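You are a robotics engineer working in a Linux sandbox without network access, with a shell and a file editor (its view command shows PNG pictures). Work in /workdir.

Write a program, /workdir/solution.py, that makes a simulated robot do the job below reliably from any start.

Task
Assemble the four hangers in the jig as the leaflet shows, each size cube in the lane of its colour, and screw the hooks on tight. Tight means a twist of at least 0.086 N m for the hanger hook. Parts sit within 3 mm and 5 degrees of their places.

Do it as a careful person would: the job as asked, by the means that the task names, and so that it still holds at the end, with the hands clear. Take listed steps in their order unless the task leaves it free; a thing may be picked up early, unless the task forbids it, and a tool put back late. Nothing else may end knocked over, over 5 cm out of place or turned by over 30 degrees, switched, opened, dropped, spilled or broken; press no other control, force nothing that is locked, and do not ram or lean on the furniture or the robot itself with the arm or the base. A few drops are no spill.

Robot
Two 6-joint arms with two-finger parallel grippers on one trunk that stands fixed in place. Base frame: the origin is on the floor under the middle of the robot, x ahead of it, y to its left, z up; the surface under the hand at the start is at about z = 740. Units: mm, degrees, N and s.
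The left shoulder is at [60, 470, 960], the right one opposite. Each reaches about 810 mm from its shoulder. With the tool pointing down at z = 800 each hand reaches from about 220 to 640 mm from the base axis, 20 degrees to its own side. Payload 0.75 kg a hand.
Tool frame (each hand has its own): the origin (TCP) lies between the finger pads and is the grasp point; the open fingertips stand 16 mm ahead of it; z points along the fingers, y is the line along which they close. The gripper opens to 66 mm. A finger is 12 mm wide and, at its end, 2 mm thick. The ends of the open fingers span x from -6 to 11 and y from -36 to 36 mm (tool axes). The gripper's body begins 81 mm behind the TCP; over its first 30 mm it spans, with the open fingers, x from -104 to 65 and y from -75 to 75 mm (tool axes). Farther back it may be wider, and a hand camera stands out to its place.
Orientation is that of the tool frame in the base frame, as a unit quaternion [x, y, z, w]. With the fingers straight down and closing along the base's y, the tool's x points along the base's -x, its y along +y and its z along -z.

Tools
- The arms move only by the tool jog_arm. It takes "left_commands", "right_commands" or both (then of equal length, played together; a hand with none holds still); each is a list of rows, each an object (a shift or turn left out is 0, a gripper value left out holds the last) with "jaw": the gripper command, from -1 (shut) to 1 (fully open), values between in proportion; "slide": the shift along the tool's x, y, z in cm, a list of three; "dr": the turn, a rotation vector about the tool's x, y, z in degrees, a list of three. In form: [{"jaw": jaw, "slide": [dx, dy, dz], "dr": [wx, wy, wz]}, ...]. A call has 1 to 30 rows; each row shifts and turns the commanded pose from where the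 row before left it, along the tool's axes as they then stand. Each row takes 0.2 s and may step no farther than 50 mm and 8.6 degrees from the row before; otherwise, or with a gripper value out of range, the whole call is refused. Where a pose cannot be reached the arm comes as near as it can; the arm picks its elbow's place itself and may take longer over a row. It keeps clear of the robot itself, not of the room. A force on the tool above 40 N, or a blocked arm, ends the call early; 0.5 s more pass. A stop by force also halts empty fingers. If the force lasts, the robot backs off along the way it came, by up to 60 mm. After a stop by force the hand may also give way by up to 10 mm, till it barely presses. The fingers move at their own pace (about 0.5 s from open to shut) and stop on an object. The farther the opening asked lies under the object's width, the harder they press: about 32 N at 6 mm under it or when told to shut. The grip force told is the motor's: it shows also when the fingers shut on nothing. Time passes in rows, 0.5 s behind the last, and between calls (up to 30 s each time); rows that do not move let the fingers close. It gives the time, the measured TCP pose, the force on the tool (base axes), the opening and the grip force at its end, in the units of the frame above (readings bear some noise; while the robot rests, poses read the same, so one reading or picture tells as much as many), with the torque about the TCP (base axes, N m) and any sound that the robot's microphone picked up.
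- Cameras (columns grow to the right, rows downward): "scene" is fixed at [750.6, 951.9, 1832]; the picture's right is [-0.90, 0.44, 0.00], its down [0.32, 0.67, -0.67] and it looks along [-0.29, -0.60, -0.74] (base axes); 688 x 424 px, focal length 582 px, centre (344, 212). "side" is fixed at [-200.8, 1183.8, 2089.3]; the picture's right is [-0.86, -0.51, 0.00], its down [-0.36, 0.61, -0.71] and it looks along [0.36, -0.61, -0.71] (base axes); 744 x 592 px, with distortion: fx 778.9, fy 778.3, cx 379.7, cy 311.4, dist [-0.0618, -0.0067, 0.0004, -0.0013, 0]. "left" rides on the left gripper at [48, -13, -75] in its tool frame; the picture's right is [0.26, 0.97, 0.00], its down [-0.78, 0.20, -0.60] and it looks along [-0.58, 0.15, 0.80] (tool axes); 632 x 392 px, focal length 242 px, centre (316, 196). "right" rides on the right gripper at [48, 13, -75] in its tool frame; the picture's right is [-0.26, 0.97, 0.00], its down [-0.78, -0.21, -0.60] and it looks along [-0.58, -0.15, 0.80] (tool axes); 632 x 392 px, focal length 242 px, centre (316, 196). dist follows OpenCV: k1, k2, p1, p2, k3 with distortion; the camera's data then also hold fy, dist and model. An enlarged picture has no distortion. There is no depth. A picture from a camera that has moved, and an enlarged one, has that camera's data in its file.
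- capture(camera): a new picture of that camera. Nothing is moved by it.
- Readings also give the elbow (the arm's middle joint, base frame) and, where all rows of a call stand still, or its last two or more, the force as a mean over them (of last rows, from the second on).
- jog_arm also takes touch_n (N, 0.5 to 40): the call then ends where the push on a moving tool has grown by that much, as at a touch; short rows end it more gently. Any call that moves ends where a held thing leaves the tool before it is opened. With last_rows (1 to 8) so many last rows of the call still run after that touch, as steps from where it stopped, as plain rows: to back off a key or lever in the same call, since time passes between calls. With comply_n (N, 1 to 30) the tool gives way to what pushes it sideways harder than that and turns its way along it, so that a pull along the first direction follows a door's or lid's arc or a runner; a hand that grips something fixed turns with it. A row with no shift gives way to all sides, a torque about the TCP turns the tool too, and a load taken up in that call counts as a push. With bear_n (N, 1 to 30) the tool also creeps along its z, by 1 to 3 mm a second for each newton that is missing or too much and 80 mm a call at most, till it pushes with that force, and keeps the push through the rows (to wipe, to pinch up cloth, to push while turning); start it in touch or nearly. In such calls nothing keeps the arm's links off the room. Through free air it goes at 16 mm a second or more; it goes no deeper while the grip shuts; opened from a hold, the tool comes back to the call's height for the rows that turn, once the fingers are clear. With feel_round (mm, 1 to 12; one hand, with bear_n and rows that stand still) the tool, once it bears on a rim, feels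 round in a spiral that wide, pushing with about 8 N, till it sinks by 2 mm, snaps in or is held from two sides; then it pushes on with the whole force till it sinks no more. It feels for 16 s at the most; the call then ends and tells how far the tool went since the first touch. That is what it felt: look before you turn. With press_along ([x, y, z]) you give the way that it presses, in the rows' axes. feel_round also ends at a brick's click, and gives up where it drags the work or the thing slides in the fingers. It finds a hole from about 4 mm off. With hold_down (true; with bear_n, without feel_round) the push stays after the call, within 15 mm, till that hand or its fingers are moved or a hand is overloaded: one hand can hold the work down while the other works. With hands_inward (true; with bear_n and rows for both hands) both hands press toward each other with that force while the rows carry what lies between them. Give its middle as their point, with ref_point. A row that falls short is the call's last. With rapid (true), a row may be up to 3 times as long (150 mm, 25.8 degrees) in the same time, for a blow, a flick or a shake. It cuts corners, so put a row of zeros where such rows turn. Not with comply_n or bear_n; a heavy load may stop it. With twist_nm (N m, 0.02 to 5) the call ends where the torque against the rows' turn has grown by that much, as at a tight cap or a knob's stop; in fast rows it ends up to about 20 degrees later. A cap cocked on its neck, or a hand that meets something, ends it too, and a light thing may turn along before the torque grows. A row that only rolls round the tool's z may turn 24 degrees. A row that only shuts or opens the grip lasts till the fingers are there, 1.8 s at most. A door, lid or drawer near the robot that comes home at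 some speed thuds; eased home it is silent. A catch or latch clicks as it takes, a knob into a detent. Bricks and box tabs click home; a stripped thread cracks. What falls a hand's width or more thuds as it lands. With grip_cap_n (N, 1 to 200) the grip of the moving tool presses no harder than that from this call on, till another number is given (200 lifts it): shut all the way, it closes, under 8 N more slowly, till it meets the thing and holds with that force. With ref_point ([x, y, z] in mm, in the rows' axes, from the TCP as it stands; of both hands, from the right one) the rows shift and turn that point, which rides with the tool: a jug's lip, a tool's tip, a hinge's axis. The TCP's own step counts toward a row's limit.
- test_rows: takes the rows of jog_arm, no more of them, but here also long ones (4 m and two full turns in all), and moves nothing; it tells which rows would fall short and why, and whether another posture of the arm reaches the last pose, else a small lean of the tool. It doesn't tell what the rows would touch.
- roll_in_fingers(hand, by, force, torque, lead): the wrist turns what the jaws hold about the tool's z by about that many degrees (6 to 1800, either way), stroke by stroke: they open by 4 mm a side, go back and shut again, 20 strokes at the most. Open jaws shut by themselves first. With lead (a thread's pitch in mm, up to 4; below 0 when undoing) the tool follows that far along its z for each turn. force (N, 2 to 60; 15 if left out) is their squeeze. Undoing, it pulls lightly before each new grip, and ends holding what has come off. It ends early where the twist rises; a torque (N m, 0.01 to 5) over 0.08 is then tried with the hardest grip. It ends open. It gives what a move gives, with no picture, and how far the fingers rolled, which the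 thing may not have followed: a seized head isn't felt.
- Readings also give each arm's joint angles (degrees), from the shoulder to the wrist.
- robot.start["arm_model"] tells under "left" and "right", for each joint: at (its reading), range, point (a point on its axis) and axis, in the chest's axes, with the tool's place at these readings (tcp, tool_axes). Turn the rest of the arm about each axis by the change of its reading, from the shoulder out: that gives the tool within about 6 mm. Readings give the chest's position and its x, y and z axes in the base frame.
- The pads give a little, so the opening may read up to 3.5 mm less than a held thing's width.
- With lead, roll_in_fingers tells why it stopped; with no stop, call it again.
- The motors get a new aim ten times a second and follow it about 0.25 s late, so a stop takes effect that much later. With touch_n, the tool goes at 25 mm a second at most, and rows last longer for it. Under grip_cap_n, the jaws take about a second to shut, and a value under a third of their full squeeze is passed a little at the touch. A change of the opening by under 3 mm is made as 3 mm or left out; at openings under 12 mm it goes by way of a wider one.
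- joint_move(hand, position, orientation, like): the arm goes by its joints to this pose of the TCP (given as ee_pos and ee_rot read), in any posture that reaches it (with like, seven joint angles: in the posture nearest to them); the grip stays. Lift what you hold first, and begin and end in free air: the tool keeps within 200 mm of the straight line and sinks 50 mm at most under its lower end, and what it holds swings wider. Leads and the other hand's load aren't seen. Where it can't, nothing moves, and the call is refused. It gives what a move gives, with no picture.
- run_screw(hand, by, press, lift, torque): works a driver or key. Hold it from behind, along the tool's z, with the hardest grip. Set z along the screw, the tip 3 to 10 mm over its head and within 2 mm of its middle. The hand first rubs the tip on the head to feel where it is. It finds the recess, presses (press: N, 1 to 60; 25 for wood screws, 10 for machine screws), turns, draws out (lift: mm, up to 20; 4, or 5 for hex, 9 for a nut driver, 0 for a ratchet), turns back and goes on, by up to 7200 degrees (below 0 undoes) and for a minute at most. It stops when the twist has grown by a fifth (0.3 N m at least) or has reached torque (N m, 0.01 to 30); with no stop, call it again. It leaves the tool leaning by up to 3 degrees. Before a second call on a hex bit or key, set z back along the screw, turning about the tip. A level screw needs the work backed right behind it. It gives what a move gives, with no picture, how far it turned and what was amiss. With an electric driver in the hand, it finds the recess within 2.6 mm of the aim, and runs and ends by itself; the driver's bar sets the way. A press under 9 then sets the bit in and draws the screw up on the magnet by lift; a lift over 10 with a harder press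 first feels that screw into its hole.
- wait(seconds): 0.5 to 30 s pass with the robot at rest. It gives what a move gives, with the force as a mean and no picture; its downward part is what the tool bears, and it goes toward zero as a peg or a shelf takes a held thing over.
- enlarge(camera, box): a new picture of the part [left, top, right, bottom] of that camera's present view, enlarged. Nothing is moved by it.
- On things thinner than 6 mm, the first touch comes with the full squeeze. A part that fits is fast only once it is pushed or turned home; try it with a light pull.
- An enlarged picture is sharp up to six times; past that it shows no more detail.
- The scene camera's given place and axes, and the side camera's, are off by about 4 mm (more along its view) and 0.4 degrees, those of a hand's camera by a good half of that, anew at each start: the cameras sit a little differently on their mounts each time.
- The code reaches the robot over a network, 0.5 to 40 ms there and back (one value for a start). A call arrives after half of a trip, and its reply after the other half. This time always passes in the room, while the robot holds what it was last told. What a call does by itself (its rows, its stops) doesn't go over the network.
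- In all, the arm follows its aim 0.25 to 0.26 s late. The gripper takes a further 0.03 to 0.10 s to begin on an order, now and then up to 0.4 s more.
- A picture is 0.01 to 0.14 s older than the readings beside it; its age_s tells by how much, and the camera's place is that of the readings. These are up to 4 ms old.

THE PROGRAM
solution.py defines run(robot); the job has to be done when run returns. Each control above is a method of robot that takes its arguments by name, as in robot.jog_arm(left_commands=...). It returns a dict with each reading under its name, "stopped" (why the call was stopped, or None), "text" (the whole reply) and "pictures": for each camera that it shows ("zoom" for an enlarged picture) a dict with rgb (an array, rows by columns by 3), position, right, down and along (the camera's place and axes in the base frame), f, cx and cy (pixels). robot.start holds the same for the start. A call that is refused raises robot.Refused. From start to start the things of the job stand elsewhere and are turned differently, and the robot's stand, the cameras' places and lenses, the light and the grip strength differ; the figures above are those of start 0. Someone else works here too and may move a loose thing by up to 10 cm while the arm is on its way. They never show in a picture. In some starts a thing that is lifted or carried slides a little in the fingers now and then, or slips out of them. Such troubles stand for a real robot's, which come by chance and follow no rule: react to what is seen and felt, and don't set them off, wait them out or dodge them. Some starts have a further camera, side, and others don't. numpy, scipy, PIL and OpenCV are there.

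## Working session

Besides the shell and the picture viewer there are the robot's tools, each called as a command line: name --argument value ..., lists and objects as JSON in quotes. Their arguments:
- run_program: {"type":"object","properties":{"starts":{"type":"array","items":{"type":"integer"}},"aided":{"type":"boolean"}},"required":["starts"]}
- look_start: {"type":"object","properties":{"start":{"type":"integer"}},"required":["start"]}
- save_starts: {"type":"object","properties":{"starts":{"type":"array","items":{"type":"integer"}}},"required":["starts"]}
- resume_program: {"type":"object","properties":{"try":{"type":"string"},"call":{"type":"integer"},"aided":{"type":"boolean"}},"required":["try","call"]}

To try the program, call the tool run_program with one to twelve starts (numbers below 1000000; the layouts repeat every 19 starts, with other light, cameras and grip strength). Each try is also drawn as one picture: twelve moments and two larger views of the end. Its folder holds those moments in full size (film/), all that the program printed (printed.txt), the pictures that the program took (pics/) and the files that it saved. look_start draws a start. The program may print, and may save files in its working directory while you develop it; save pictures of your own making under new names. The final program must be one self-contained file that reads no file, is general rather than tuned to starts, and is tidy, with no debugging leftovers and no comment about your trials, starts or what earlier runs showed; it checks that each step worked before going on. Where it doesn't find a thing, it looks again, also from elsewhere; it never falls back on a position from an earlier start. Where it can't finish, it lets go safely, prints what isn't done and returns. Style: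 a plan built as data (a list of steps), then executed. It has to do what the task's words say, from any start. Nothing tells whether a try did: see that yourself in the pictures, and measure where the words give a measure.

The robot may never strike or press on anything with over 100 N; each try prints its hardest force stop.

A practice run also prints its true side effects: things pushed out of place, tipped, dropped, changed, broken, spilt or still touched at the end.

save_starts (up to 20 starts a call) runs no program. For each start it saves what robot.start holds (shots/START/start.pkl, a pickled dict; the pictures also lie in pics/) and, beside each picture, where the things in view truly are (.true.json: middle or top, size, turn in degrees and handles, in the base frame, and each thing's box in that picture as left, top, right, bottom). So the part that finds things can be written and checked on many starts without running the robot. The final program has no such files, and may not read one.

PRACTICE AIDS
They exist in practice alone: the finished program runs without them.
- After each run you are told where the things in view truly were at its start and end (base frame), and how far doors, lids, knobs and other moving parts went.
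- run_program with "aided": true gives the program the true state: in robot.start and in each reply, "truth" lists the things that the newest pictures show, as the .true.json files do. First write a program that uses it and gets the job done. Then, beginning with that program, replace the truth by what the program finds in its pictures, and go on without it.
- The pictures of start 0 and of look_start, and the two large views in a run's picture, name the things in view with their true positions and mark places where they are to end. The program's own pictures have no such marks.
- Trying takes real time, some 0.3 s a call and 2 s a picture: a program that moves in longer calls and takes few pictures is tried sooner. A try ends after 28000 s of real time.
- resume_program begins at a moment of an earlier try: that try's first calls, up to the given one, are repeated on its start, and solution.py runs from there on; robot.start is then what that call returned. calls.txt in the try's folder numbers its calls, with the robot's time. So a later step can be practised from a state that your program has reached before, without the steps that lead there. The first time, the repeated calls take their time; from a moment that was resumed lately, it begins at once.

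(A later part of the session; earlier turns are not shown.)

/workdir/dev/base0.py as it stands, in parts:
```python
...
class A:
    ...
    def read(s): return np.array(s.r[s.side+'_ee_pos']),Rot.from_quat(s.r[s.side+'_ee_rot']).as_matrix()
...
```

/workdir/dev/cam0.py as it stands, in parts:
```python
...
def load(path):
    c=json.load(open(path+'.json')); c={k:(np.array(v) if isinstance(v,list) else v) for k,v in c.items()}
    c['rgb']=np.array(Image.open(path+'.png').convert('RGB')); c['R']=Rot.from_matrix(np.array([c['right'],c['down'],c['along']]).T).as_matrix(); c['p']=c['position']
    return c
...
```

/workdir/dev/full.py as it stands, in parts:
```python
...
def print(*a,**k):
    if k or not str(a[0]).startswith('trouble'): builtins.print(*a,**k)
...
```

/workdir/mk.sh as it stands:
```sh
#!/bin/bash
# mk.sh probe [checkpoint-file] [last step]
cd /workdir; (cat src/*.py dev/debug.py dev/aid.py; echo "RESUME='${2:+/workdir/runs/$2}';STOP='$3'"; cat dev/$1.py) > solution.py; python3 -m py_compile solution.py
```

View /tmp/a.png

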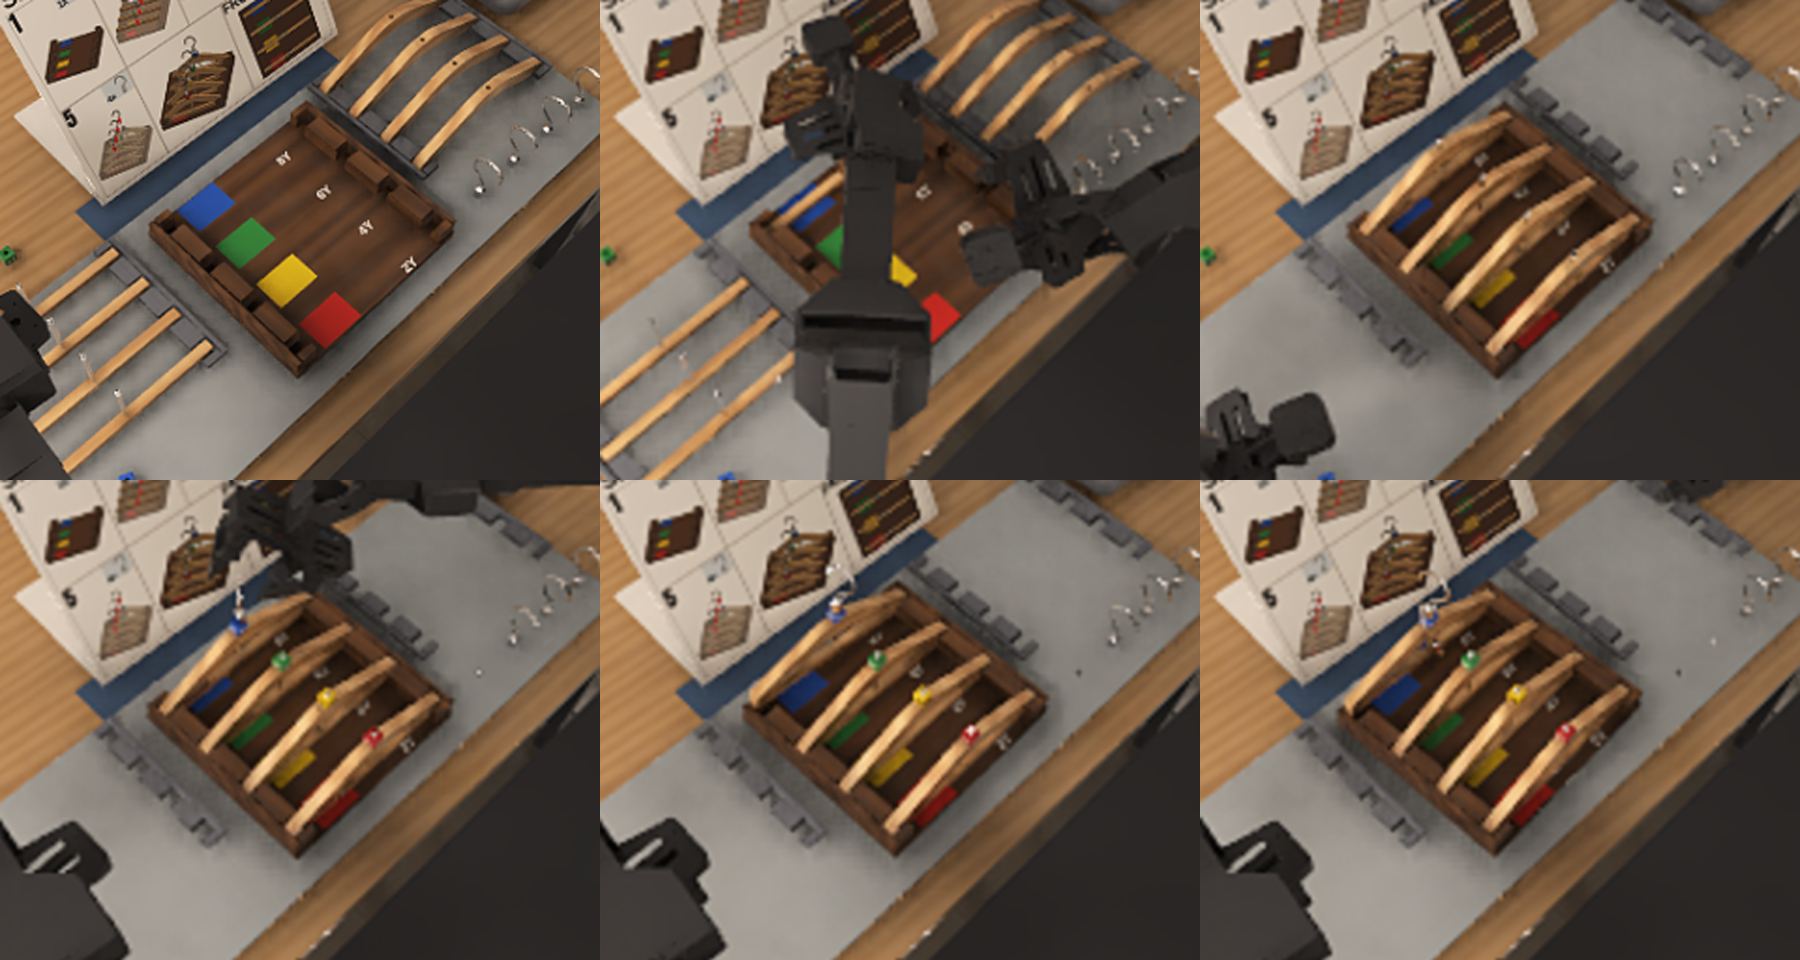

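```bash
cd /workdir && ./mk.sh full "" "hook_green" && sed -n '/^def loop_top/,$p' src/60_plan.py; sed -n '/^def fork_pose/,/^def side_pinch/p' src/60_plan.py | head -5
```

```text
def loop_top(hook):
    return hook.place + (LOOP_TOP - 0.4) * UP


def fork_pose(top, heading, tilt, roll):
    """The hand astride the top of a hook's loop, which lies on the axis of the last joint."""
    R = hand_axes(heading, tilt, roll)
    return pose(R, top - 5 * R[:, 2])


def fork_stance(arm, top, room=None):
    """Cost, heading and tilt of the best stance from which the hand can roll a hook to and fro."""
    best = (math.inf, 0, 0)
    for tilt, turn in product(degrees(0, 45, 5), degrees(-45, 45, 15)):
        heading = arm.bearing(top) + turn
        poses = [fork_pose(top, heading, tilt, roll) for roll in degrees(-140, 140, 28)]
        cost = max(reach_cost(arm, T, backed(T, 35)) for T in (poses[0], poses[-1])) + 0.5 * tilt ** 2
        if cost >= best[0] or abs(arm.joints(poses[0])[5] - arm.joints(poses[-1])[5]) < math.pi:
            continue        # the last joint would have to go past its end
        if room:
            free = min(room.clearance(arm.points(T, 66), 20) for T in poses)
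            cost += math.inf if free < 5 else 2 * (1 - free / 20) ** 2
        best = min(best, (cost, heading, tilt))
    return best


def side_pinch(arms, cube, room):
    """The arm and the tool pose, from the side, that pinch a cube at this pose under its hook most easily."""
    def cost(arm, T):
        way = [T @ pose(p=-back * UP) for back in (0, 20, 40, 60)]
        return reach_cost(arm, *way) + max(squeeze_cost(room, X, 27, 0) for X in way)

    poses = [cube @ A @ astride((0, 0, 1), hand_axes(0, side * tilt), 3.5)
             for A in spins(4) for side in (-1, 1) for tilt in degrees(40, 60, 5)]
    options = [(cost(arm, T), arm, T) for arm, T in product(arms, poses)]
    least, arm, T = min(options, key=lambda option: option[0])
    if least == math.inf:
        raise Trouble('there is no room to square the cube')
    return arm, T


def far_lane_cost(arm, jig):
    """What the hardest lane costs the arm that sets the yokes and the hooks, with the jig at this pose."""
    lane = max((jig @ pose(p=(x, 0, 0)) for x in LANES.values()), key=lambda T: np.linalg.norm(T[:3, 3] - arm.shoulder))

    def least(kind, height, count, rise):
        how, poses = HANDLING[kind], [raised(lane, height) @ A for A in spins(count)]
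        return min(grip_cost(arm, grip, poses, rise, how.hover)[0] for grip in how.grips)

    return (least('yoke', BAR_TOP, 2, 60) + least('hook', CUBE_TOP, 24, 25)
            + fork_stance(arm, apply(lane, (0, 0, CUBE_TOP + LOOP_TOP)))[0])
def fork_pose(top, heading, tilt, roll):
    """The hand astride the top of a hook's loop, which lies on the axis of the last joint."""
    R = hand_axes(heading, tilt, roll)
    return pose(R, top - 5 * R[:, 2])
```

run_program --starts '[1000]' --aided true

```text
start 1000: the program ran to its end; ended at 1036 s after 721 calls; force stops 0; side effects: none; picture: runs/061_start1000/film.png
truly, at the start (base frame, mm): hanger jig middle [415.0, 30.0, 771.0], turned -90.0 degrees; hanger bar middle [385.0, 333.0, 799.0], turned -90.0 degrees; hanger yoke middle [385.0, -273.0, 781.0], turned -90.0 degrees; red size cube middle [608.0, 376.0, 748.0], turned -35.0 degrees; hanger bar middle [440.0, 333.0, 799.0], turned -90.0 degrees; hanger yoke middle [440.0, -273.0, 781.0], turned -90.0 degrees; yellow size cube middle [234.0, 322.0, 748.0], turned 94.0 degrees; hanger bar middle [495.0, 333.0, 799.0], turned -90.0 degrees; hanger yoke middle [495.0, -273.0, 781.0], turned -90.0 degrees; green size cube middle [642.0, 305.0, 748.0], turned 90.0 degrees; hanger bar middle [550.0, 333.0, 799.0], turned -90.0 degrees; hanger yoke middle [550.0, -273.0, 781.0], turned -90.0 degrees; blue size cube middle [328.0, 378.0, 760.0], turned -112.0 degrees; hanger hook middle [305.0, -175.0, 789.0], turned 0.0 degrees; hanger hook middle [305.0, -243.0, 789.0], turned 0.0 degrees; hanger hook middle [305.0, -311.0, 789.0], turned 0.0 degrees
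truly, at the end (base frame, mm): hanger jig middle [415.0, 30.0, 771.0], turned -90.0 degrees; hanger bar middle [311.0, 30.0, 813.0], turned -90.0 degrees; hanger yoke middle [381.0, 30.0, 807.0], turned -90.0 degrees; red size cube middle [311.0, 29.0, 844.0], turned -90.0 degrees; hanger bar middle [380.0, 30.0, 813.0], turned -90.0 degrees; hanger yoke middle [311.0, 30.0, 807.0], turned -90.0 degrees; yellow size cube middle [381.0, 30.0, 844.0], turned -179.0 degrees; hanger bar middle [450.0, 30.0, 813.0], turned -90.0 degrees; hanger yoke middle [521.0, 30.0, 807.0], turned -90.0 degrees; green size cube middle [450.0, 29.0, 844.0], turned 90.0 degrees; hanger bar middle [520.0, 30.0, 813.0], turned -90.0 degrees; hanger yoke middle [451.0, 30.0, 807.0], turned -90.0 degrees; blue size cube middle [521.0, 30.0, 844.0], turned -90.0 degrees; hanger hook middle [520.0, 30.0, 889.0], turned -175.0 degrees; hanger hook middle [305.0, -243.0, 789.0], turned 0.0 degrees; hanger hook middle [305.0, -311.0, 789.0], turned 0.0 degrees
```

```bash
cd /workdir; uptime; ls -l --time-style=full-iso runs/061_start1000/ck_* | awk '{print $7,$9}' | sort | sed -n '1p;3p;8p;12p;$p'; sed -n '/\[hook_blue/,$p' runs/061_start1000/log.txt | cut -c1-150; grep -E "TROUBLE|jig costs" runs/061_start1000/log.txt | cut -c1-200
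```

```text
 18:42:11 up 20:22,  0 users,  load average: 0.09, 0.13, 0.18
18:23:05.969491587 runs/061_start1000/ck_calibrate.pkl
18:23:39.121490098 runs/061_start1000/ck_jig.pkl
18:30:36.065471374 runs/061_start1000/ck_yoke_blue.pkl
18:35:48.673457335 runs/061_start1000/ck_cube_blue.pkl
18:41:35.413441763 runs/061_start1000/ck_screw_blue.pkl
[hook_blue call 636 t 897 cpu 128]
  900  638 f354    fork 0.33 47 35 -15
  900  640 f373    hook seen [ 1.48 -1.07 -0.64] -1 0.77 431
  912  648 f373      at [ 0.92 -0.06  0.51]
  921  652 f373      at [ 0.48 -0.08  2.43]
  929  656 f373      drift [ 0.95 -0.67  2.86]
  932  660 f373      at [-0.48 -0.35 -2.  ]
  939  664 f373      at [-0.02  0.01 -0.27]
  948  668 f373      at [ 0.47 -2.27  0.68]
  955  672 f373      at [-0.08 -0.4   0.46]
  962  676 f373      at [ 0.46 -0.85  1.64]
  970  680 f373      drift [ 0.18 -1.01  2.58]
  972  683 f373      at [ 0.8  -0.07  0.37]
  981  687 f373      drift [ 1.87 -2.03  0.56]
  982  689 f373      at [-0.1  -0.96 -1.74]
  989  693 f373      at [ 1.15 -0.68  1.48]
  998  697 f373      drift [ 1.77 -1.31  3.18]
 1000  700 f373      at [-0.13  0.5   2.47]
 1008  704 f373      at [-0.36  1.09  0.75]
 1014  707 f373    stroke False 40 0.2 3.6 [-2.4 -3.3 -1.1]
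 1015  708 f373      tighten 48 -0.01 5.3
 1017  709 f373      tighten 54 -0.01 5.3
 1018  710 f373      tighten 60 0.17 6.3
 1020  711 f373      tighten 67 0.15 6.9
 1021  712 f373      tighten 74 0.28 8.2
 1021  712 f373    turns 6.24 twist 0.28
 1025  715 f373    tour 6 0.75 [ 429.7   -67.89 1043.17]
 1028  717 f380    skew 0.6 0.76 70
 1028  717 f380    tour 6 0.75 [ 514.45 -103.16 1043.17]
 1036  720 f387    skew 0.4 0.69 73
 1036  721 f387 SKEW blue 0.5 true 0
[screw_blue call 721 t 1036 cpu 134]
  134   63 f73 jig costs [0.68 1.91 3.76 2.19  inf 2.42  inf 2.64  inf]
```

```bash
cd /workdir && awk 'NR>1 && $1>=670 && $1<=787 {printf "%s:%.1f ", $1, $2-p} {p=$2}' runs/060_start1000/calls.txt | fold -w 200; echo; echo; awk 'NR>1 && $1>=640 && $1<=716 {printf "%s:%.1f ", $1, $2-p} {p=$2}' runs/061_start1000/calls.txt | fold -w 200; echo; for d in runs/05[0-9]_start*; do grep -E "fork |tighten|stroke .*False|turns |AGAIN|CROSS" $d/log.txt 2>/dev/null | sed -E 's/^ *[0-9]+ +[0-9]+ f[0-9]+ +//' | awk -v d=${d#runs/} '/^fork/{t=$4} /^stroke/{s=s" |"$(NF>8?4:4)} /^tighten/{s=s" "$3"/"$4} /^turns/{print d,"tilt",t,"turns",$2,s; s=""} /AGAIN|CROSS/{print d,"tilt",t,$1,s; s=""}'; done > /tmp/tight.txt; wc -l /tmp/tight.txt; awk '{print $3}' /tmp/tight.txt | sort -n | uniq -c | tr '\n' ' '; grep -E "AGAIN|CROSS" /tmp/tight.txt | head
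```

```text
670:1.4 671:0.0 672:0.0 673:4.9 674:0.8 675:0.7 676:0.7 677:0.8 678:0.9 679:2.2 680:1.7 681:0.7 682:0.7 683:2.5 684:1.4 685:2.4 686:1.6 687:2.3 688:1.1 689:2.6 690:1.1 691:0.7 692:0.8 693:2.5 694:1.1 
695:2.5 696:1.2 697:0.7 698:0.8 699:2.3 700:0.9 701:2.9 702:1.2 703:2.3 704:1.1 705:2.8 706:1.1 707:2.3 708:1.1 709:3.1 710:1.1 711:0.7 712:0.9 713:2.3 714:1.1 715:2.6 716:1.1 717:2.3 718:1.1 719:2.6 
720:1.1 721:2.3 722:1.2 723:2.9 724:1.1 725:2.4 726:1.8 727:3.1 728:1.1 729:0.7 730:0.7 731:0.8 732:2.3 733:1.8 734:2.8 735:1.1 736:2.3 737:1.1 738:2.1 739:1.2 740:1.1 741:1.1 742:1.1 743:0.9 744:0.7 
745:0.8 746:0.7 747:1.6 748:1.4 749:1.1 750:1.2 751:1.1 752:1.1 753:1.1 754:1.2 755:0.7 756:0.7 757:0.8 758:0.7 759:2.3 760:1.2 761:2.8 762:1.1 763:1.0 764:0.7 765:0.7 766:0.8 767:0.7 768:2.3 769:1.3 
770:1.2 771:1.1 772:1.1 773:1.2 774:1.1 775:1.1 776:1.6 777:1.7 778:1.5 779:1.6 780:0.7 781:0.7 782:2.0 783:0.9 784:1.2 785:0.0 786:0.0 787:10.1 

640:0.1 641:6.2 642:0.7 643:0.7 644:0.8 645:0.7 646:0.9 647:1.8 648:1.1 649:2.3 650:1.8 651:3.0 652:1.1 653:2.3 654:1.9 655:3.0 656:1.3 657:0.8 658:0.8 659:0.7 660:0.8 661:2.3 662:1.1 663:2.6 664:1.1 
665:2.3 666:1.1 667:3.5 668:1.5 669:2.4 670:1.1 671:2.5 672:1.2 673:2.3 674:1.1 675:2.6 676:1.1 677:2.3 678:1.1 679:3.1 680:1.1 681:0.8 682:0.7 683:0.7 684:2.3 685:1.9 686:3.4 687:1.2 688:0.7 689:0.7 
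690:2.4 691:1.1 692:2.3 693:1.3 694:2.4 695:1.8 696:3.5 697:0.9 698:0.7 699:0.8 700:0.8 701:2.3 702:1.7 703:2.5 704:1.1 705:2.4 706:1.1 707:2.4 708:1.7 709:1.6 710:1.1 711:1.7 712:1.1 713:1.4 714:1.9 
715:0.7 716:3.1 
133 /tmp/tight.txt
      6 0       5 5      26 10      23 15      17 20      21 25       1 30      17 35       7 40      10 45 054_start403 tilt 40 AGAIN 
054_start403 tilt 40 AGAIN 
054_start408 tilt 15 AGAIN 
055_start417 tilt 45 AGAIN 
056_start424 tilt 45 AGAIN 
```

```bash
cd /workdir && for d in runs/05[0-9]_start*; do grep -E "fork |tighten|stroke .*False|turns |AGAIN|CROSS" $d/log.txt 2>/dev/null | sed -E 's/^ *[0-9]+ +[0-9]+ f[0-9]+ +//' | awk -v d=${d#runs/} '/^fork/{t=$4} /^stroke/{s=s" |"$2"@"$4":"$5"/"$6} /^tighten/{s=s" "$3"/"$4} /^turns/{print substr(d,1,3) substr(d,10),t,$2,s; s=""} /AGAIN|CROSS/{print substr(d,1,3) substr(d,10),t,$1,s; s=""}'; done > /tmp/tight.txt; awk '$2>=30' /tmp/tight.txt | cut -c1-230; echo; awk '$2<30' /tmp/tight.txt | awk 'NR%6==0'| cut -c1-200; echo; awk '$2<30' /tmp/tight.txt | grep '|.*|' | cut -c1-230
```

```text
054401 35 6.19  |12@68:0.01/5.1 0.04/5.9 0.05/7.0 0.21/8.6 0.29/9.7
054402 35 6.21  |12@59:0.0/4.8 0.06/5.5 0.06/6.4 0.12/6.4 0.23/7.5 0.29/8.3
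054403 40 6.25  |12@57:0.12/6.8 0.19/8.0 0.27/9.0 0.21/9.2 -0.01/5.6
054403 40 AGAIN 
054403 40 6.41  |0@72:0.03/5.6 0.15/7.2 0.17/8.6 0.23/10.0 0.03/6.2
054403 40 AGAIN 
054403 40 6.52  |0@84:0.2/8.6 0.39/10.0
054405 45 6.18  |12@42:0.11/3.8 0.15/4.0 0.28/4.5
054405 45 6.29  |0@71:0.09/5.8 0.15/7.2 0.29/8.5
054405 35 6.15  |12@68:0.14/3.8 0.16/4.8 0.2/4.8 0.34/5.0
054409 35 6.22  |12@62:0.16/4.0 0.14/4.5 0.05/6.3 0.26/6.8 0.23/7.8 0.3/9.4
055410 35 6.25  |12@34:-0.0/4.8 0.01/5.5 -0.02/4.4 0.02/6.1 -0.0/5.5 |13@63:0.11/4.4 0.44/5.1
055410 35 6.21  |0@21:-0.01/5.7 -0.01/5.7 -0.01/5.9 0.02/5.5 0.28/4.8
055411 35 6.23  |12@13:0.03/4.7 0.0/4.7 0.07/5.7 0.03/6.0 0.16/7.0 0.24/8.1 0.33/8.3
055412 35 6.21  |12@33:0.17/3.5 0.07/5.2 0.09/6.2 0.28/6.0
055414 40 6.24  |12@34:0.04/4.4 0.02/5.5 0.03/6.0 0.14/7.0 0.19/7.8 0.24/8.6 0.23/8.1 0.32/8.8
055417 45 6.27  |1@19:-0.02/4.6 0.03/4.8 -0.02/4.8 -0.01/4.8 -0.0/4.8 |13@66:0.07/5.5 0.11/7.2 0.21/8.6 0.23/9.6 0.1/4.8 0.13/4.8 0.04/5.3
055417 45 AGAIN 
055417 45 6.4  |0@82:0.18/8.4 0.26/9.6 0.31/11.0
055417 45 6.5  |0@66:0.13/6.5 0.19/7.7 0.25/8.6 0.27/9.6 0.36/10.6
055417 35 6.24  |12@34:0.08/6.5 0.15/7.9 0.19/8.9 0.27/9.6 0.3/10.1
055418 30 6.18  |12@68:0.04/4.4 0.03/5.5 0.04/6.3 0.19/7.1 0.28/8.4
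055420 35 6.2  |12@57:0.04/5.3 0.02/5.3 0.18/5.0 0.07/6.2 0.17/7.4 0.22/8.1 0.3/9.0
055420 35 6.3  |0@89:0.22/7.1 0.25/8.4 0.39/9.6
056421 35 6.22  |12@64:0.15/4.3 0.04/5.9 0.13/6.8 0.13/7.8 0.26/8.7 0.36/9.6
056422 40 6.22  |12@42:-0.04/4.9 0.07/5.7 0.11/6.5 0.13/6.5 0.25/7.3 0.32/8.1
056424 45 6.28  |12@43:0.02/5.3 -0.01/5.3 0.17/4.8 0.26/5.0 0.12/6.4 0.23/7.6 0.24/8.7 0.1/3.9
056424 45 AGAIN 
056424 45 6.41  |0@77:0.08/5.6 0.21/7.0 0.27/8.4 0.32/9.5
056424 45 6.37  |0@27:0.01/4.8 0.01/4.8 0.01/5.3 -0.01/5.3 0.28/5.3
056424 35 6.19  |2@17:-0.0/4.5 0.02/4.2 0.05/4.5 0.08/4.8 0.04/5.0 |13@36:0.02/5.0 0.03/6.2 0.27/6.2
056428 35 6.16  |12@56:0.03/8.8 0.04/5.3 0.1/6.4 0.3/6.6
056429 35 6.23  |12@56:0.14/4.0 0.14/4.8 0.04/6.5 0.13/7.5 0.24/9.0 0.23/8.5 0.33/9.4
056430 35 6.22  |12@22:0.09/3.5 0.03/5.1 -0.0/5.5 0.0/5.1 0.29/4.7
056431 35 6.21  |12@28:-0.01/5.8 0.02/5.4 0.13/6.8 0.21/7.5 0.28/7.8

053202 25 6.22  |12@14:0.08/6.2 0.15/7.4 0.23/8.2 0.24/9.0 0.3/9.4
054402 5 6.2  |12@3:0.19/4.0 0.11/5.9 0.16/6.2 0.22/7.5 0.32/8.1
054404 0 6.22  |12@1:0.15/4.1 0.07/6.0 0.2/7.2 0.23/8.4 0.24/8.6 0.34/8.9
054406 20 6.21  |12@-1:0.13/3.0 0.05/5.3 0.15/6.7 0.1/6.8 0.32/8.2
054407 10 6.18  |12@10:0.08/3.4 0.04/5.4 0.09/6.4 0.31/6.8
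054408 15 6.3  |0@21:0.04/5.8 0.09/7.0 0.19/8.5 0.34/9.8
055410 10 6.23  |0@80:0.02/4.6 -0.01/4.6 0.04/4.9 0.34/3.0
055413 15 6.16  |12@-21:0.05/5.4 0.0/5.1 0.21/4.8 0.33/5.1
055415 15 6.17  |12@84:0.02/5.1 0.06/5.1 -0.01/6.1 0.32/4.8
055418 10 6.15  |12@1:-0.02/14.1 0.24/4.2 0.3/4.2
056422 25 6.2  |12@70:0.03/13.0 -0.02/4.9 0.07/5.7 0.13/6.5 0.26/7.5 0.33/8.3
056423 0 6.19  |0@-7:0.23/4.4 0.09/6.3 0.17/6.3 0.26/7.8 0.28/8.1
056425 10 6.16  |12@49:0.13/3.4 0.04/5.6 0.28/5.3
056427 10 6.19  |12@-5:-0.03/4.7 -0.02/4.3 0.02/5.0 0.11/6.2 0.35/5.9
056429 15 6.22  |12@51:0.01/14.3 0.22/4.9 0.25/5.3 0.12/7.0 0.21/8.3 0.33/9.2
056432 20 6.16  |12@-12:0.05/5.2 0.06/5.2 0.01/5.5 0.29/4.9

055410 15 6.24  |12@67:0.01/5.3 -0.02/5.3 0.03/4.9 0.04/5.9 0.08/5.9 |13@-72:0.22/4.4 0.14/6.5 0.31/7.4
055415 25 6.22  |12@66:0.03/6.1 -0.0/6.1 0.01/6.1 0.07/5.4 0.03/5.4 |13@-68:0.1/3.7 0.38/4.8
056422 15 6.23  |12@-11:0.05/4.4 0.04/4.9 0.06/5.7 0.02/5.5 0.06/5.2 |13@32:0.18/4.9 0.18/6.8 0.31/7.8
056431 20 6.23  |12@35:0.01/5.1 0.02/5.1 0.0/5.8 0.05/5.4 0.1/6.5 |13@73:0.12/6.8 0.26/7.8 0.37/8.8
```

```bash
cd /workdir && cat dev/aid.py | head -60; cat > solution.py <<'E'
import numpy as np, cv2
from scipy.spatial.transform import Rotation
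def run(robot):
    n=[0]
    def show(tag,r,pic=True):
        z=Rotation.from_quat(r['right_ee_rot']).as_matrix()[:,2]
        s=f"{tag} t{r['t']:.1f} q6 {r['right_joint angles'][-1]} pos {r['right_ee_pos']} gap {r['right_finger_gap']} gf {r['right_gripper_force']} tw {-np.dot(r['right_moment'],z):.2f} F {r['right_ft_force']} M {r['right_moment']} {r.get('stopped') or ''}"
        if pic:
            p=robot.enlarge(camera='scene',box=[270,110,420,230])
            cv2.imwrite(f'v{n[0]:02d}.png',np.asarray(p['pictures']['zoom']['rgb'])[...,::-1]);n[0]+=1
            T=p.get('truth')
            if n[0]==1: open('truth.txt','w').write(repr(T))
            try:
                L=T if isinstance(T,list) else T['things']
                for x in L:
                    m=x.get('middle')
                    if m and (m[0]>490 and abs(m[1]-30)<30 or 'jig' in str(x)): s+=f"\n       {x.get('name','')} {m} {x.get('turn',x.get('turned'))}"
            except Exception as e: s+=repr(e)
        print(s)
    show('start',robot.start)
    show('jaws',robot.jog_arm(right_commands=[{'jaw':5/33-1}]))
    show('roll',robot.jog_arm(right_commands=[{'dr':[0,0,20]}]*9,twist_nm=0.12))
    for k in range(4): show('step',robot.jog_arm(right_commands=[{'dr':[0,0,7]},{'dr':[0,0,0]},{'dr':[0,0,0]}]))
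    for k in range(6): show('more',robot.jog_arm(right_commands=[{'dr':[0,0,7]},{'dr':[0,0,0]},{'dr':[0,0,0]}]))
    show('open',robot.jog_arm(right_commands=[{'jaw':1}]))
E
python3 - <<'E'
import json
print(json.dumps(json.load(open('/workdir/shots/0/pics/000_scene.true.json')))[:700]) if __import__('os').path.exists('/workdir/shots/0/pics/000_scene.true.json') else print(__import__('glob').glob('/workdir/shots/*/*')[:8])
E
cat runs/060_start1000/pics/000_scene.json
```

```text
ROBOT=[None];NFIT=[0]
def log(*a):
    head=f'{ROBOT[0].t:5.0f} {ROBOT[0].n:4d} f{NFIT[0]}'
    with open('log.txt','a') as f: print(head,*a,file=f)
    if any(w in str(a[0]) for w in('ERROR',)): print(head,*a,flush=True)
def scene(robot,P,k=6,cam='scene'):
    c=robot.start['pictures'].get(cam)
    if c is None: return
    X=np.array(P)-c['position'];u=c['cx']+c['f']*(X@c['right'])/(X@c['along']);w=c['cy']+c['f']*(X@c['down'])/(X@c['along'])
    H,W=c['rgb'].shape[:2]
    try: robot.enlarge(camera=cam,box=[u-W/2/k,w-H/2/k,u+W/2/k,w+H/2/k])
    except Exception as e: pass
_track=track
def track(sights,pieces,spread,tries=48):
    f=_track(sights,pieces,spread,tries);NFIT[0]+=1
    def png(v):
        if not hasattr(v,'file'): v.file=f'v{NFIT[0]}_{id(v)%100000}.png';cv2.imwrite('fit_'+v.file,v.rgb.astype(np.uint8),[cv2.IMWRITE_PNG_COMPRESSION,1])
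        return v.file
    P=lambda ps:[(p.corners,p.radius,p.paint) for p in ps]
    rec=dict(n=NFIT[0],who=sys._getframe(1).f_code.co_name,pieces=P(pieces),spread=spread,nudge=f.nudge,share=f.share,call=ROBOT[0].n,
        sights=[dict(file=png(s.view),f=s.view.f,c=s.view.centre+.5,cam=s.view.pose,fingers=(s.view.fingers.pose,P(s.view.fingers.pieces)),pose=s.pose.copy(),label=type(s)!=Sight,
                     screens=[(t.kind,t.pose.copy(),None if t.pieces is SHAPES.get(t.kind) else P(t.pieces)) for t in s.screens]) for s in sights])
    with open('fits.pkl','ab') as o: pickle.dump(rec,o)
    return f
_play=Arm.play
def _logged(s,rows,**o):
    t=ROBOT[0].t
    try: _play(s,rows,**o)
    finally:
        with open('moves.txt','a') as f: print(f'{ROBOT[0].n:4d} {s.side[0]} {sys._getframe(2).f_code.co_name[:7]:7s} n{len(rows):2d} dt{ROBOT[0].t-t:4.1f} q',(s.q/RAD).round(1),'miss',((s.q-s.wish)/RAD).round(2),'mm',(s.tcp[:3,3]-s.tool(s.wish)[:3,3]).round(1),'F',s.force,file=f)
Arm.play=_logged
_lookd=look
def look(arm,target=None,span=None):
    v=_lookd(arm,target,span)
    if sys._getframe(1).f_code.co_name=='scout':
        with open('scouts.pkl','ab') as o: pickle.dump(dict(call=ROBOT[0].n,rgb=v.rgb.astype(np.uint8),f=v.f,c=v.centre+.5,pose=v.pose,tcp=arm.tcp,opening=arm.opening),o)
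    return v
def truths(): return ROBOT[0].capture(camera='scene').get('truth') or []
def true_skew(colour):
    J=truths();c=[t for t in J if t['name'].startswith(colour)];j=[t for t in J if 'jig' in t['name']]
    return round((c[0]['yaw']-j[0]['yaw']+45)%90-45) if c and j else None
_skew=Eyes.skew
def _skew2(s,cube):
    a=_skew(s,cube);log('SKEW',cube.colour,round(a/RAD,1),'true',true_skew(cube.colour));return a
Eyes.skew=_skew2
def verdict(job):
    J=truths();j=[t for t in J if 'jig' in t['name']]
    if not j: return
    B=job.cell.jig.pose;T=flat_pose(j[0]['centre'],yaw_of(B)+wrap((j[0]['yaw']+90)*RAD-yaw_of(B),math.pi));out=[]
    for colour,x in LANES.items():
        row=[]
        for kind,z in (('bar',813),('yoke',807),('cube',844),('hook',889)):
            c=[(apply(inv(T),t['centre'])[:2]-(x,0),t) for t in J if kind in t['name'] and (kind!='cube' or colour in t['name'])]
            d,t=min(c,key=lambda p:np.linalg.norm(p[0])) if c else (np.array([99,99]),None)
            if np.linalg.norm(d)>20: row.append(kind+' NONE');continue
            yaw=(t['yaw']-j[0]['yaw']+45)%90-45
            row.append(f"{kind[0]} {np.linalg.norm(d):.0f},{t['centre'][2]-z:.0f}"+(f",y{yaw:.0f}" if kind=='cube' else '')+(f",t{t['tilt']}" if t['tilt'] else ''))
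        out.append(colour[0].upper()+': '+' '.join(row))
    log('VERDICT',' | '.join(out))
{"time_s": 0.0, "things": [{"name": "hanger jig", "centre": [454.0, -40.0, 771.0], "size": [270.0, 256.0, 38.0], "yaw": -88.0, "tilt": 0, "foot_top_z": [752.0, 790.0], "box": [218, 141, 354, 253]}, {"name": "hanger bar", "centre": [435.0, 283.0, 799.0], "size": [250.0, 14.0, 94.0], "yaw": -90.0, "tilt": 0, "foot_top_z": [752.0, 846.0], "box": [321, 247, 375, 336]}, {"name": "hanger yoke", "centre": [435.0, -323.0, 781.0], "size": [250.0, 14.0, 58.0], "yaw": -90.0, "tilt": 0, "foot_top_z": [752.0, 810.0], "box": [237, 103, 271, 155]}, {"name": "red size cube", "centre": [382.0, 469.0, 748.0], "size": [16.0, 16.0, 16.0], "yaw": 131.0, "tilt": 0, "foot_top_z": [740.0, 756.0], "box": [404, 344, 
{"position": [75.8, 450.1, 1743.5], "right": [-0.6888, -0.7249, 0.0], "down": [-0.635, 0.6034, -0.4823], "along": [0.3496, -0.3322, -0.876], "f": 525.6, "cx": 344.0, "cy": 212.0, "age_s": 0.111}
```

```bash
cd /workdir && python3 - <<'E'
import json,numpy as np
c=json.load(open('runs/060_start1000/pics/000_scene.json'));X=np.array([500,30,850])-c['position']
u=c['cx']+c['f']*(X@c['right'])/(X@c['along']);w=c['cy']+c['f']*(X@c['down'])/(X@c['along']);print(u,w)
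s=open('solution.py').read()
s=s.replace('[270,110,420,230]',str([round(u-110),round(w-68),round(u+110),round(w+68)]))
s=s.replace("m=x.get('middle')","m=x.get('centre')").replace("""{x.get('turn',x.get('turned'))}""","""{x['yaw']} t{x['tilt']};""").replace('f"\\n       {x.get','f" | {x.get')
open('solution.py','w').write(s)
E
grep -n "enlarge\|centre" solution.py; python3 -m py_compile solution.py
```

```text
350.0591528906356 166.87114718664898
9:            p=robot.enlarge(camera='scene',box=[240, 99, 460, 235])
16:                    m=x.get('centre')
```

resume_program --try "060_start1000" --call 736 --aided true

```text
start 1000: the program ran to its end; ended at 1112 s after 27 calls; force stops 0; side effects: none; picture: runs/062_start1000/film.png
truly, at the start (base frame, mm): hanger jig middle [415.0, 30.0, 771.0], turned -90.0 degrees; hanger bar middle [385.0, 333.0, 799.0], turned -90.0 degrees; hanger yoke middle [385.0, -273.0, 781.0], turned -90.0 degrees; red size cube middle [608.0, 376.0, 748.0], turned -35.0 degrees; hanger bar middle [440.0, 333.0, 799.0], turned -90.0 degrees; hanger yoke middle [440.0, -273.0, 781.0], turned -90.0 degrees; yellow size cube middle [234.0, 322.0, 748.0], turned 94.0 degrees; hanger bar middle [495.0, 333.0, 799.0], turned -90.0 degrees; hanger yoke middle [495.0, -273.0, 781.0], turned -90.0 degrees; green size cube middle [642.0, 305.0, 748.0], turned 90.0 degrees; hanger bar middle [550.0, 333.0, 799.0], turned -90.0 degrees; hanger yoke middle [550.0, -273.0, 781.0], turned -90.0 degrees; blue size cube middle [328.0, 378.0, 760.0], turned -112.0 degrees; hanger hook middle [305.0, -175.0, 789.0], turned 0.0 degrees; hanger hook middle [305.0, -243.0, 789.0], turned 0.0 degrees; hanger hook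 middle [305.0, -311.0, 789.0], turned 0.0 degrees
truly, at the end (base frame, mm): hanger jig middle [416.0, 32.0, 771.0], turned -90.0 degrees; hanger bar middle [311.0, 31.0, 813.0], turned -90.0 degrees; hanger yoke middle [381.0, 32.0, 807.0], turned -90.0 degrees; red size cube middle [311.0, 31.0, 844.0], turned -90.0 degrees; hanger bar middle [381.0, 32.0, 813.0], turned -90.0 degrees; hanger yoke middle [311.0, 31.0, 807.0], turned 90.0 degrees; yellow size cube middle [381.0, 31.0, 844.0], turned -179.0 degrees; hanger bar middle [451.0, 32.0, 813.0], turned -90.0 degrees; hanger yoke middle [521.0, 33.0, 807.0], turned -90.0 degrees; green size cube middle [450.0, 33.0, 844.0], turned 90.0 degrees; hanger bar middle [521.0, 34.0, 813.0], turned -90.0 degrees; hanger yoke middle [451.0, 33.0, 807.0], turned -90.0 degrees; blue size cube middle [521.0, 33.0, 844.0], turned -91.0 degrees; hanger hook middle [521.0, 33.0, 889.0], turned -174.0 degrees; hanger hook middle [305.0, -243.0, 789.0], turned 0.0 degrees; hanger hook middle [305.0, -311.0, 789.0], turned 0.0 degrees
.7, -0.7] M [0.12, -0.24, 0.27] stopped in row 3 (right hand): the held thing left the tool; the commanded pose is now the measured one | hanger jig [416.0, 32.0, 771.0] -90.0 t0; | hanger yoke [521.0, 33.0, 807.0] -90.0 t0; | hanger bar [521.0, 33.0, 813.0] -90.0 t0; | blue size cube [521.0, 32.0, 844.0] -91.0 t0; | hanger hook [520.0, 33.0, 889.0] -169.0 t0;
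more t1105.2 q6 63.5 pos [522.2, 30.0, 932.9] gap 5.3 gf 25.3 tw 0.30 F [2.0, 2.4, -0.3] M [0.01, -0.17, 0.29]  | hanger jig [416.0, 32.0, 771.0] -90.0 t0; | hanger yoke [521.0, 33.0, 807.0] -90.0 t0; | hanger bar [521.0, 33.0, 813.0] -90.0 t0; | blue size cube [521.0, 33.0, 844.0] -91.0 t0; | hanger hook [521.0, 33.0, 890.0] -172.0 t0;
more t1106.9 q6 71.6 pos [522.6, 29.6, 932.7] gap 6.9 gf 10.1 tw 0.11 F [-1.2, -0.2, -0.4] M [0.03, -0.11, 0.09]  | hanger jig [416.0, 32.0, 771.0] -90.0 t0; | hanger yoke [521.0, 33.0, 807.0] -90.0 t0; | hanger bar [521.0, 33.0, 813.0] -90.0 t0; | blue size cube [521.0, 33.0, 844.0] -91.0 t0; | hanger hook [521.0, 34.0, 890.0] -173.0 t0;
more t1108.1 q6 78.5 pos [522.8, 28.4, 932.4] gap 7.6 gf 19.7 tw 0.21 F [0.0, -1.3, 0.6] M [0.11, -0.22, 0.2]  | hanger jig [416.0, 32.0, 771.0] -90.0 t0; | hanger yoke [521.0, 33.0, 807.0] -90.0 t0; | hanger bar [521.0, 33.0, 813.0] -90.0 t0; | blue size cube [521.0, 33.0, 844.0] -91.0 t0; | hanger hook [521.0, 33.0, 889.0] -173.0 t0;
more t1109.2 q6 85.0 pos [523.6, 28.2, 932.7] gap 8.2 gf 21.6 tw 0.25 F [-0.6, -1.2, 0.9] M [0.13, -0.26, 0.24]  | hanger jig [416.0, 32.0, 771.0] -90.0 t0; | hanger yoke [521.0, 33.0, 808.0] -90.0 t1; | hanger bar [521.0, 33.0, 814.0] -90.0 t1; | blue size cube [521.0, 33.0, 845.0] -91.0 t1; | hanger hook [521.0, 34.0, 890.0] -174.0 t1;
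more t1110.5 q6 93.4 pos [526.1, 26.2, 932.8] gap 4.6 gf 0.3 tw 0.00 F [2.0, 1.7, 0.7] M [-0.05, 0.06, 0.01] stopped in row 3 (right hand): the held thing left the tool; the commanded pose is now the measured one | hanger jig [416.0, 32.0, 771.0] -90.0 t0; | hanger yoke [520.0, 34.0, 808.0] -90.0 t2; | hanger bar [519.0, 34.0, 814.0] -90.0 t2; | blue size cube [519.0, 33.0, 845.0] -91.0 t2; | hanger hook [517.0, 35.0, 890.0] -174.0 t2;
open t1111.7 q6 93.4 pos [525.9, 25.9, 933.6] gap 66.0 gf 0.0 tw 0.01 F [-0.7, -2.0, -0.1] M [0.0, -0.03, 0.0]  | hanger jig [416.0, 32.0, 771.0] -90.0 t0; | hanger yoke [521.0, 33.0, 807.0] -90.0 t0; | hanger bar [521.0, 34.0, 813.0] -90.0 t0; | blue size cube [521.0, 33.0, 844.0] -91.0 t0; | hanger hook [521.0, 33.0, 889.0] -174.0 t0;
```

```bash
cd /workdir; sed -E 's/ \| hanger jig[^;]*;//; s/ \| hanger yoke[^;]*;//; s/ \| blue size cube[^;]*;//; s/hanger //g; s/\.0([],\ ])/\1/g; s/; the commanded pose is now the measured one//' runs/062_start1000/printed.txt | cut -c1-260; cat runs/062_start1000/truth.txt | tr '}' '\n' | grep -i hook | cut -c1-300
```

```text
start t1094.1 q6 -89.1 pos [518.2, 32, 930.8] gap 65.7 gf 0 tw 0.00 F [-0.9, -0.1, -0.4] M [0, -0.07, -0.03]  | bar [520, 33, 813] -90 t0; | hook [521, 33, 889] -32 t0;
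jaws t1095.3 q6 -89.4 pos [517.8, 32.4, 931] gap 5 gf 0.6 tw 0.04 F [-0.4, -1.4, -1.4] M [0.06, -0.09, 0.03]  | bar [521, 34, 814] -90 t0; | hook [521, 34, 890] -32 t0;
roll t1097.4 q6 26.4 pos [518.5, 31.1, 932.5] gap 4.6 gf 0.7 tw -0.02 F [-2.6, -2.6, -1.4] M [0.07, -0.03, 0] stopped in row 8 (right hand): the torque grew by the amount asked | bar [521, 33, 813] -90 t1; | hook [522, 33, 889] -156 t1;
step t1098.5 q6 32.5 pos [519.6, 31.5, 931.8] gap 5 gf 1 tw 0.02 F [0.2, -0.4, 1.2] M [0.03, -0.01, 0.03]  | bar [522, 34, 813] -90 t1; | hook [523, 34, 889] -156 t1;
step t1099.7 q6 39.5 pos [519.5, 31.1, 931.6] gap 5.6 gf 4 tw 0.02 F [-0.7, -0.7, -0.3] M [0.09, -0.06, 0.04]  | bar [521, 34, 813] -90 t1; | hook [523, 33, 889] -156 t1;
step t1101.5 q6 46.1 pos [520.4, 30.4, 932] gap 9.9 gf 0 tw 0.01 F [-0.8, -0.6, -0.2] M [0.06, -0.07, 0.01] stopped in row 3 (right hand): the held thing left the tool | bar [521, 34, 813] -90 t0; | hook [520, 33, 889] -165 t0;
step t1102.6 q6 52.6 pos [520.9, 30.5, 932.2] gap 5.9 gf 5.5 tw 0.10 F [-0.6, -1.1, 0] M [0.11, -0.1, 0.12]  | bar [521, 33, 813] -90 t0; | hook [521, 33, 889] -165 t0;
more t1104 q6 58.7 pos [521.4, 30, 932.4] gap 5 gf 24.6 tw 0.27 F [0.1, -0.7, -0.7] M [0.12, -0.24, 0.27] stopped in row 3 (right hand): the held thing left the tool | bar [521, 33, 813] -90 t0; | hook [520, 33, 889] -169 t0;
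more t1105.2 q6 63.5 pos [522.2, 30, 932.9] gap 5.3 gf 25.3 tw 0.30 F [2, 2.4, -0.3] M [0.01, -0.17, 0.29]  | bar [521, 33, 813] -90 t0; | hook [521, 33, 890] -172 t0;
more t1106.9 q6 71.6 pos [522.6, 29.6, 932.7] gap 6.9 gf 10.1 tw 0.11 F [-1.2, -0.2, -0.4] M [0.03, -0.11, 0.09]  | bar [521, 33, 813] -90 t0; | hook [521, 34, 890] -173 t0;
more t1108.1 q6 78.5 pos [522.8, 28.4, 932.4] gap 7.6 gf 19.7 tw 0.21 F [0, -1.3, 0.6] M [0.11, -0.22, 0.2]  | bar [521, 33, 813] -90 t0; | hook [521, 33, 889] -173 t0;
more t1109.2 q6 85 pos [523.6, 28.2, 932.7] gap 8.2 gf 21.6 tw 0.25 F [-0.6, -1.2, 0.9] M [0.13, -0.26, 0.24]  | bar [521, 33, 814] -90 t1; | hook [521, 34, 890] -174 t1;
more t1110.5 q6 93.4 pos [526.1, 26.2, 932.8] gap 4.6 gf 0.3 tw 0.00 F [2, 1.7, 0.7] M [-0.05, 0.06, 0.01] stopped in row 3 (right hand): the held thing left the tool | bar [519, 34, 814] -90 t2; | hook [517, 35, 890] -174 t2;
open t1111.7 q6 93.4 pos [525.9, 25.9, 933.6] gap 66 gf 0 tw 0.01 F [-0.7, -2, -0.1] M [0, -0.03, 0]  | bar [521, 34, 813] -90 t0; | hook [521, 33, 889] -174 t0;
, {'name': 'hanger hook', 'centre': [521.0, 33.0, 889.0], 'size': [44.0, 13.0, 75.0], 'yaw': -32.0, 'tilt': 0, 'foot_top_z': [852.0, 927.0]
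, {'name': 'hanger hook', 'centre': [305.0, -243.0, 789.0], 'size': [44.0, 13.0, 75.0], 'yaw': 0.0, 'tilt': 0, 'foot_top_z': [752.0, 827.0]
, {'name': 'hanger hook', 'centre': [305.0, -311.0, 789.0], 'size': [44.0, 13.0, 75.0], 'yaw': 0.0, 'tilt': 0, 'foot_top_z': [752.0, 827.0]
```

```bash
cd /workdir && sed -n '/^def finger_pieces/,/^$/p' src/15_shapes.py; python3 - <<'E'
s=open('solution.py').read()
i=s.index("    show('start'")
s=s[:i]+'''    show('start',robot.start,False)
    show('in',robot.jog_arm(right_commands=[{'slide':[0,0,.3]}]*2+[{}]),False)
    show('jaws',robot.jog_arm(right_commands=[{'jaw':5/33-1}]),False)
    show('roll',robot.jog_arm(right_commands=[{'dr':[0,0,18]}]*5,twist_nm=0.12))
    for k in range(15): show('step',robot.jog_arm(right_commands=[{'dr':[0,0,7]},{'dr':[0,0,0]},{'dr':[0,0,0]}]),k>2)
    show('open',robot.jog_arm(right_commands=[{'jaw':1}]))
'''
s=s.replace("        print(s)","        print(s,file=open('out.txt','a'))")
open('solution.py','w').write(s)
E
cat > /tmp/o.sh <<'E'
sed -E 's/ \| hanger jig[^;]*;//; s/ \| hanger yoke[^;]*;//; s/ \| blue size cube \[[^]]*\]/ c/; s/hanger //g; s/\.0([],\ ])/\1/g; s/; the commanded pose is now the measured one//; s/ M \[[^]]*\]//; s/\(right hand\): the//; s/ t1[0-9.]* / /' /workdir/runs/$1_start1000/out.txt | cut -c1-220
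E
```

```text
def finger_pieces(opening):
    backs = (0, 2, 4, 7, 10, 14, 19, 25, 32, 40, 50, 62, 75)
    slices = [(finger_section(b)[0], (0.1 * a, finger_section(b)[1][1]), (16 - b, 16 - a)) for a, b in zip(backs, backs[1:])]
    return [box(x, side * (opening / 2 + np.array(y)), z) for side in (-1, 1)
            for x, y, z in slices + [((-28, 24), (7, 48), (-80, -50))]]
```

resume_program --try "060_start1000" --call 736 --aided true

```text
start 1000: the program ran to its end; ended at 1118 s after 33 calls; force stops 0; side effects: hg hook0 is still touched; picture: runs/063_start1000/film.png
truly, at the start (base frame, mm): hanger jig middle [415.0, 30.0, 771.0], turned -90.0 degrees; hanger bar middle [385.0, 333.0, 799.0], turned -90.0 degrees; hanger yoke middle [385.0, -273.0, 781.0], turned -90.0 degrees; red size cube middle [608.0, 376.0, 748.0], turned -35.0 degrees; hanger bar middle [440.0, 333.0, 799.0], turned -90.0 degrees; hanger yoke middle [440.0, -273.0, 781.0], turned -90.0 degrees; yellow size cube middle [234.0, 322.0, 748.0], turned 94.0 degrees; hanger bar middle [495.0, 333.0, 799.0], turned -90.0 degrees; hanger yoke middle [495.0, -273.0, 781.0], turned -90.0 degrees; green size cube middle [642.0, 305.0, 748.0], turned 90.0 degrees; hanger bar middle [550.0, 333.0, 799.0], turned -90.0 degrees; hanger yoke middle [550.0, -273.0, 781.0], turned -90.0 degrees; blue size cube middle [328.0, 378.0, 760.0], turned -112.0 degrees; hanger hook middle [305.0, -175.0, 789.0], turned 0.0 degrees; hanger hook middle [305.0, -243.0, 789.0], turned 0.0 degrees; hanger hook middle [305.0, -311.0, 789.0], turned 0.0 degrees
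truly, at the end (base frame, mm): hanger jig middle [416.0, 32.0, 771.0], turned -90.0 degrees; hanger bar middle [311.0, 31.0, 813.0], turned -90.0 degrees; hanger yoke middle [381.0, 32.0, 807.0], turned -90.0 degrees; red size cube middle [311.0, 31.0, 844.0], turned -90.0 degrees; hanger bar middle [381.0, 32.0, 813.0], turned -90.0 degrees; hanger yoke middle [311.0, 31.0, 807.0], turned 90.0 degrees; yellow size cube middle [381.0, 31.0, 844.0], turned -179.0 degrees; hanger bar middle [451.0, 33.0, 813.0], turned -90.0 degrees; hanger yoke middle [519.0, 33.0, 807.0], turned -90.0 degrees; green size cube middle [450.0, 33.0, 844.0], turned 90.0 degrees; hanger bar middle [518.0, 33.0, 813.0], turned -90.0 degrees; hanger yoke middle [451.0, 33.0, 807.0], turned -90.0 degrees; blue size cube middle [516.0, 33.0, 844.0], turned -91.0 degrees; hanger hook middle [513.0, 33.0, 889.0], turned -159.0 degrees; hanger hook middle [305.0, -243.0, 789.0], turned 0.0 degrees; hanger hook middle [305.0, -311.0, 789.0], turned 0.0 degrees
```

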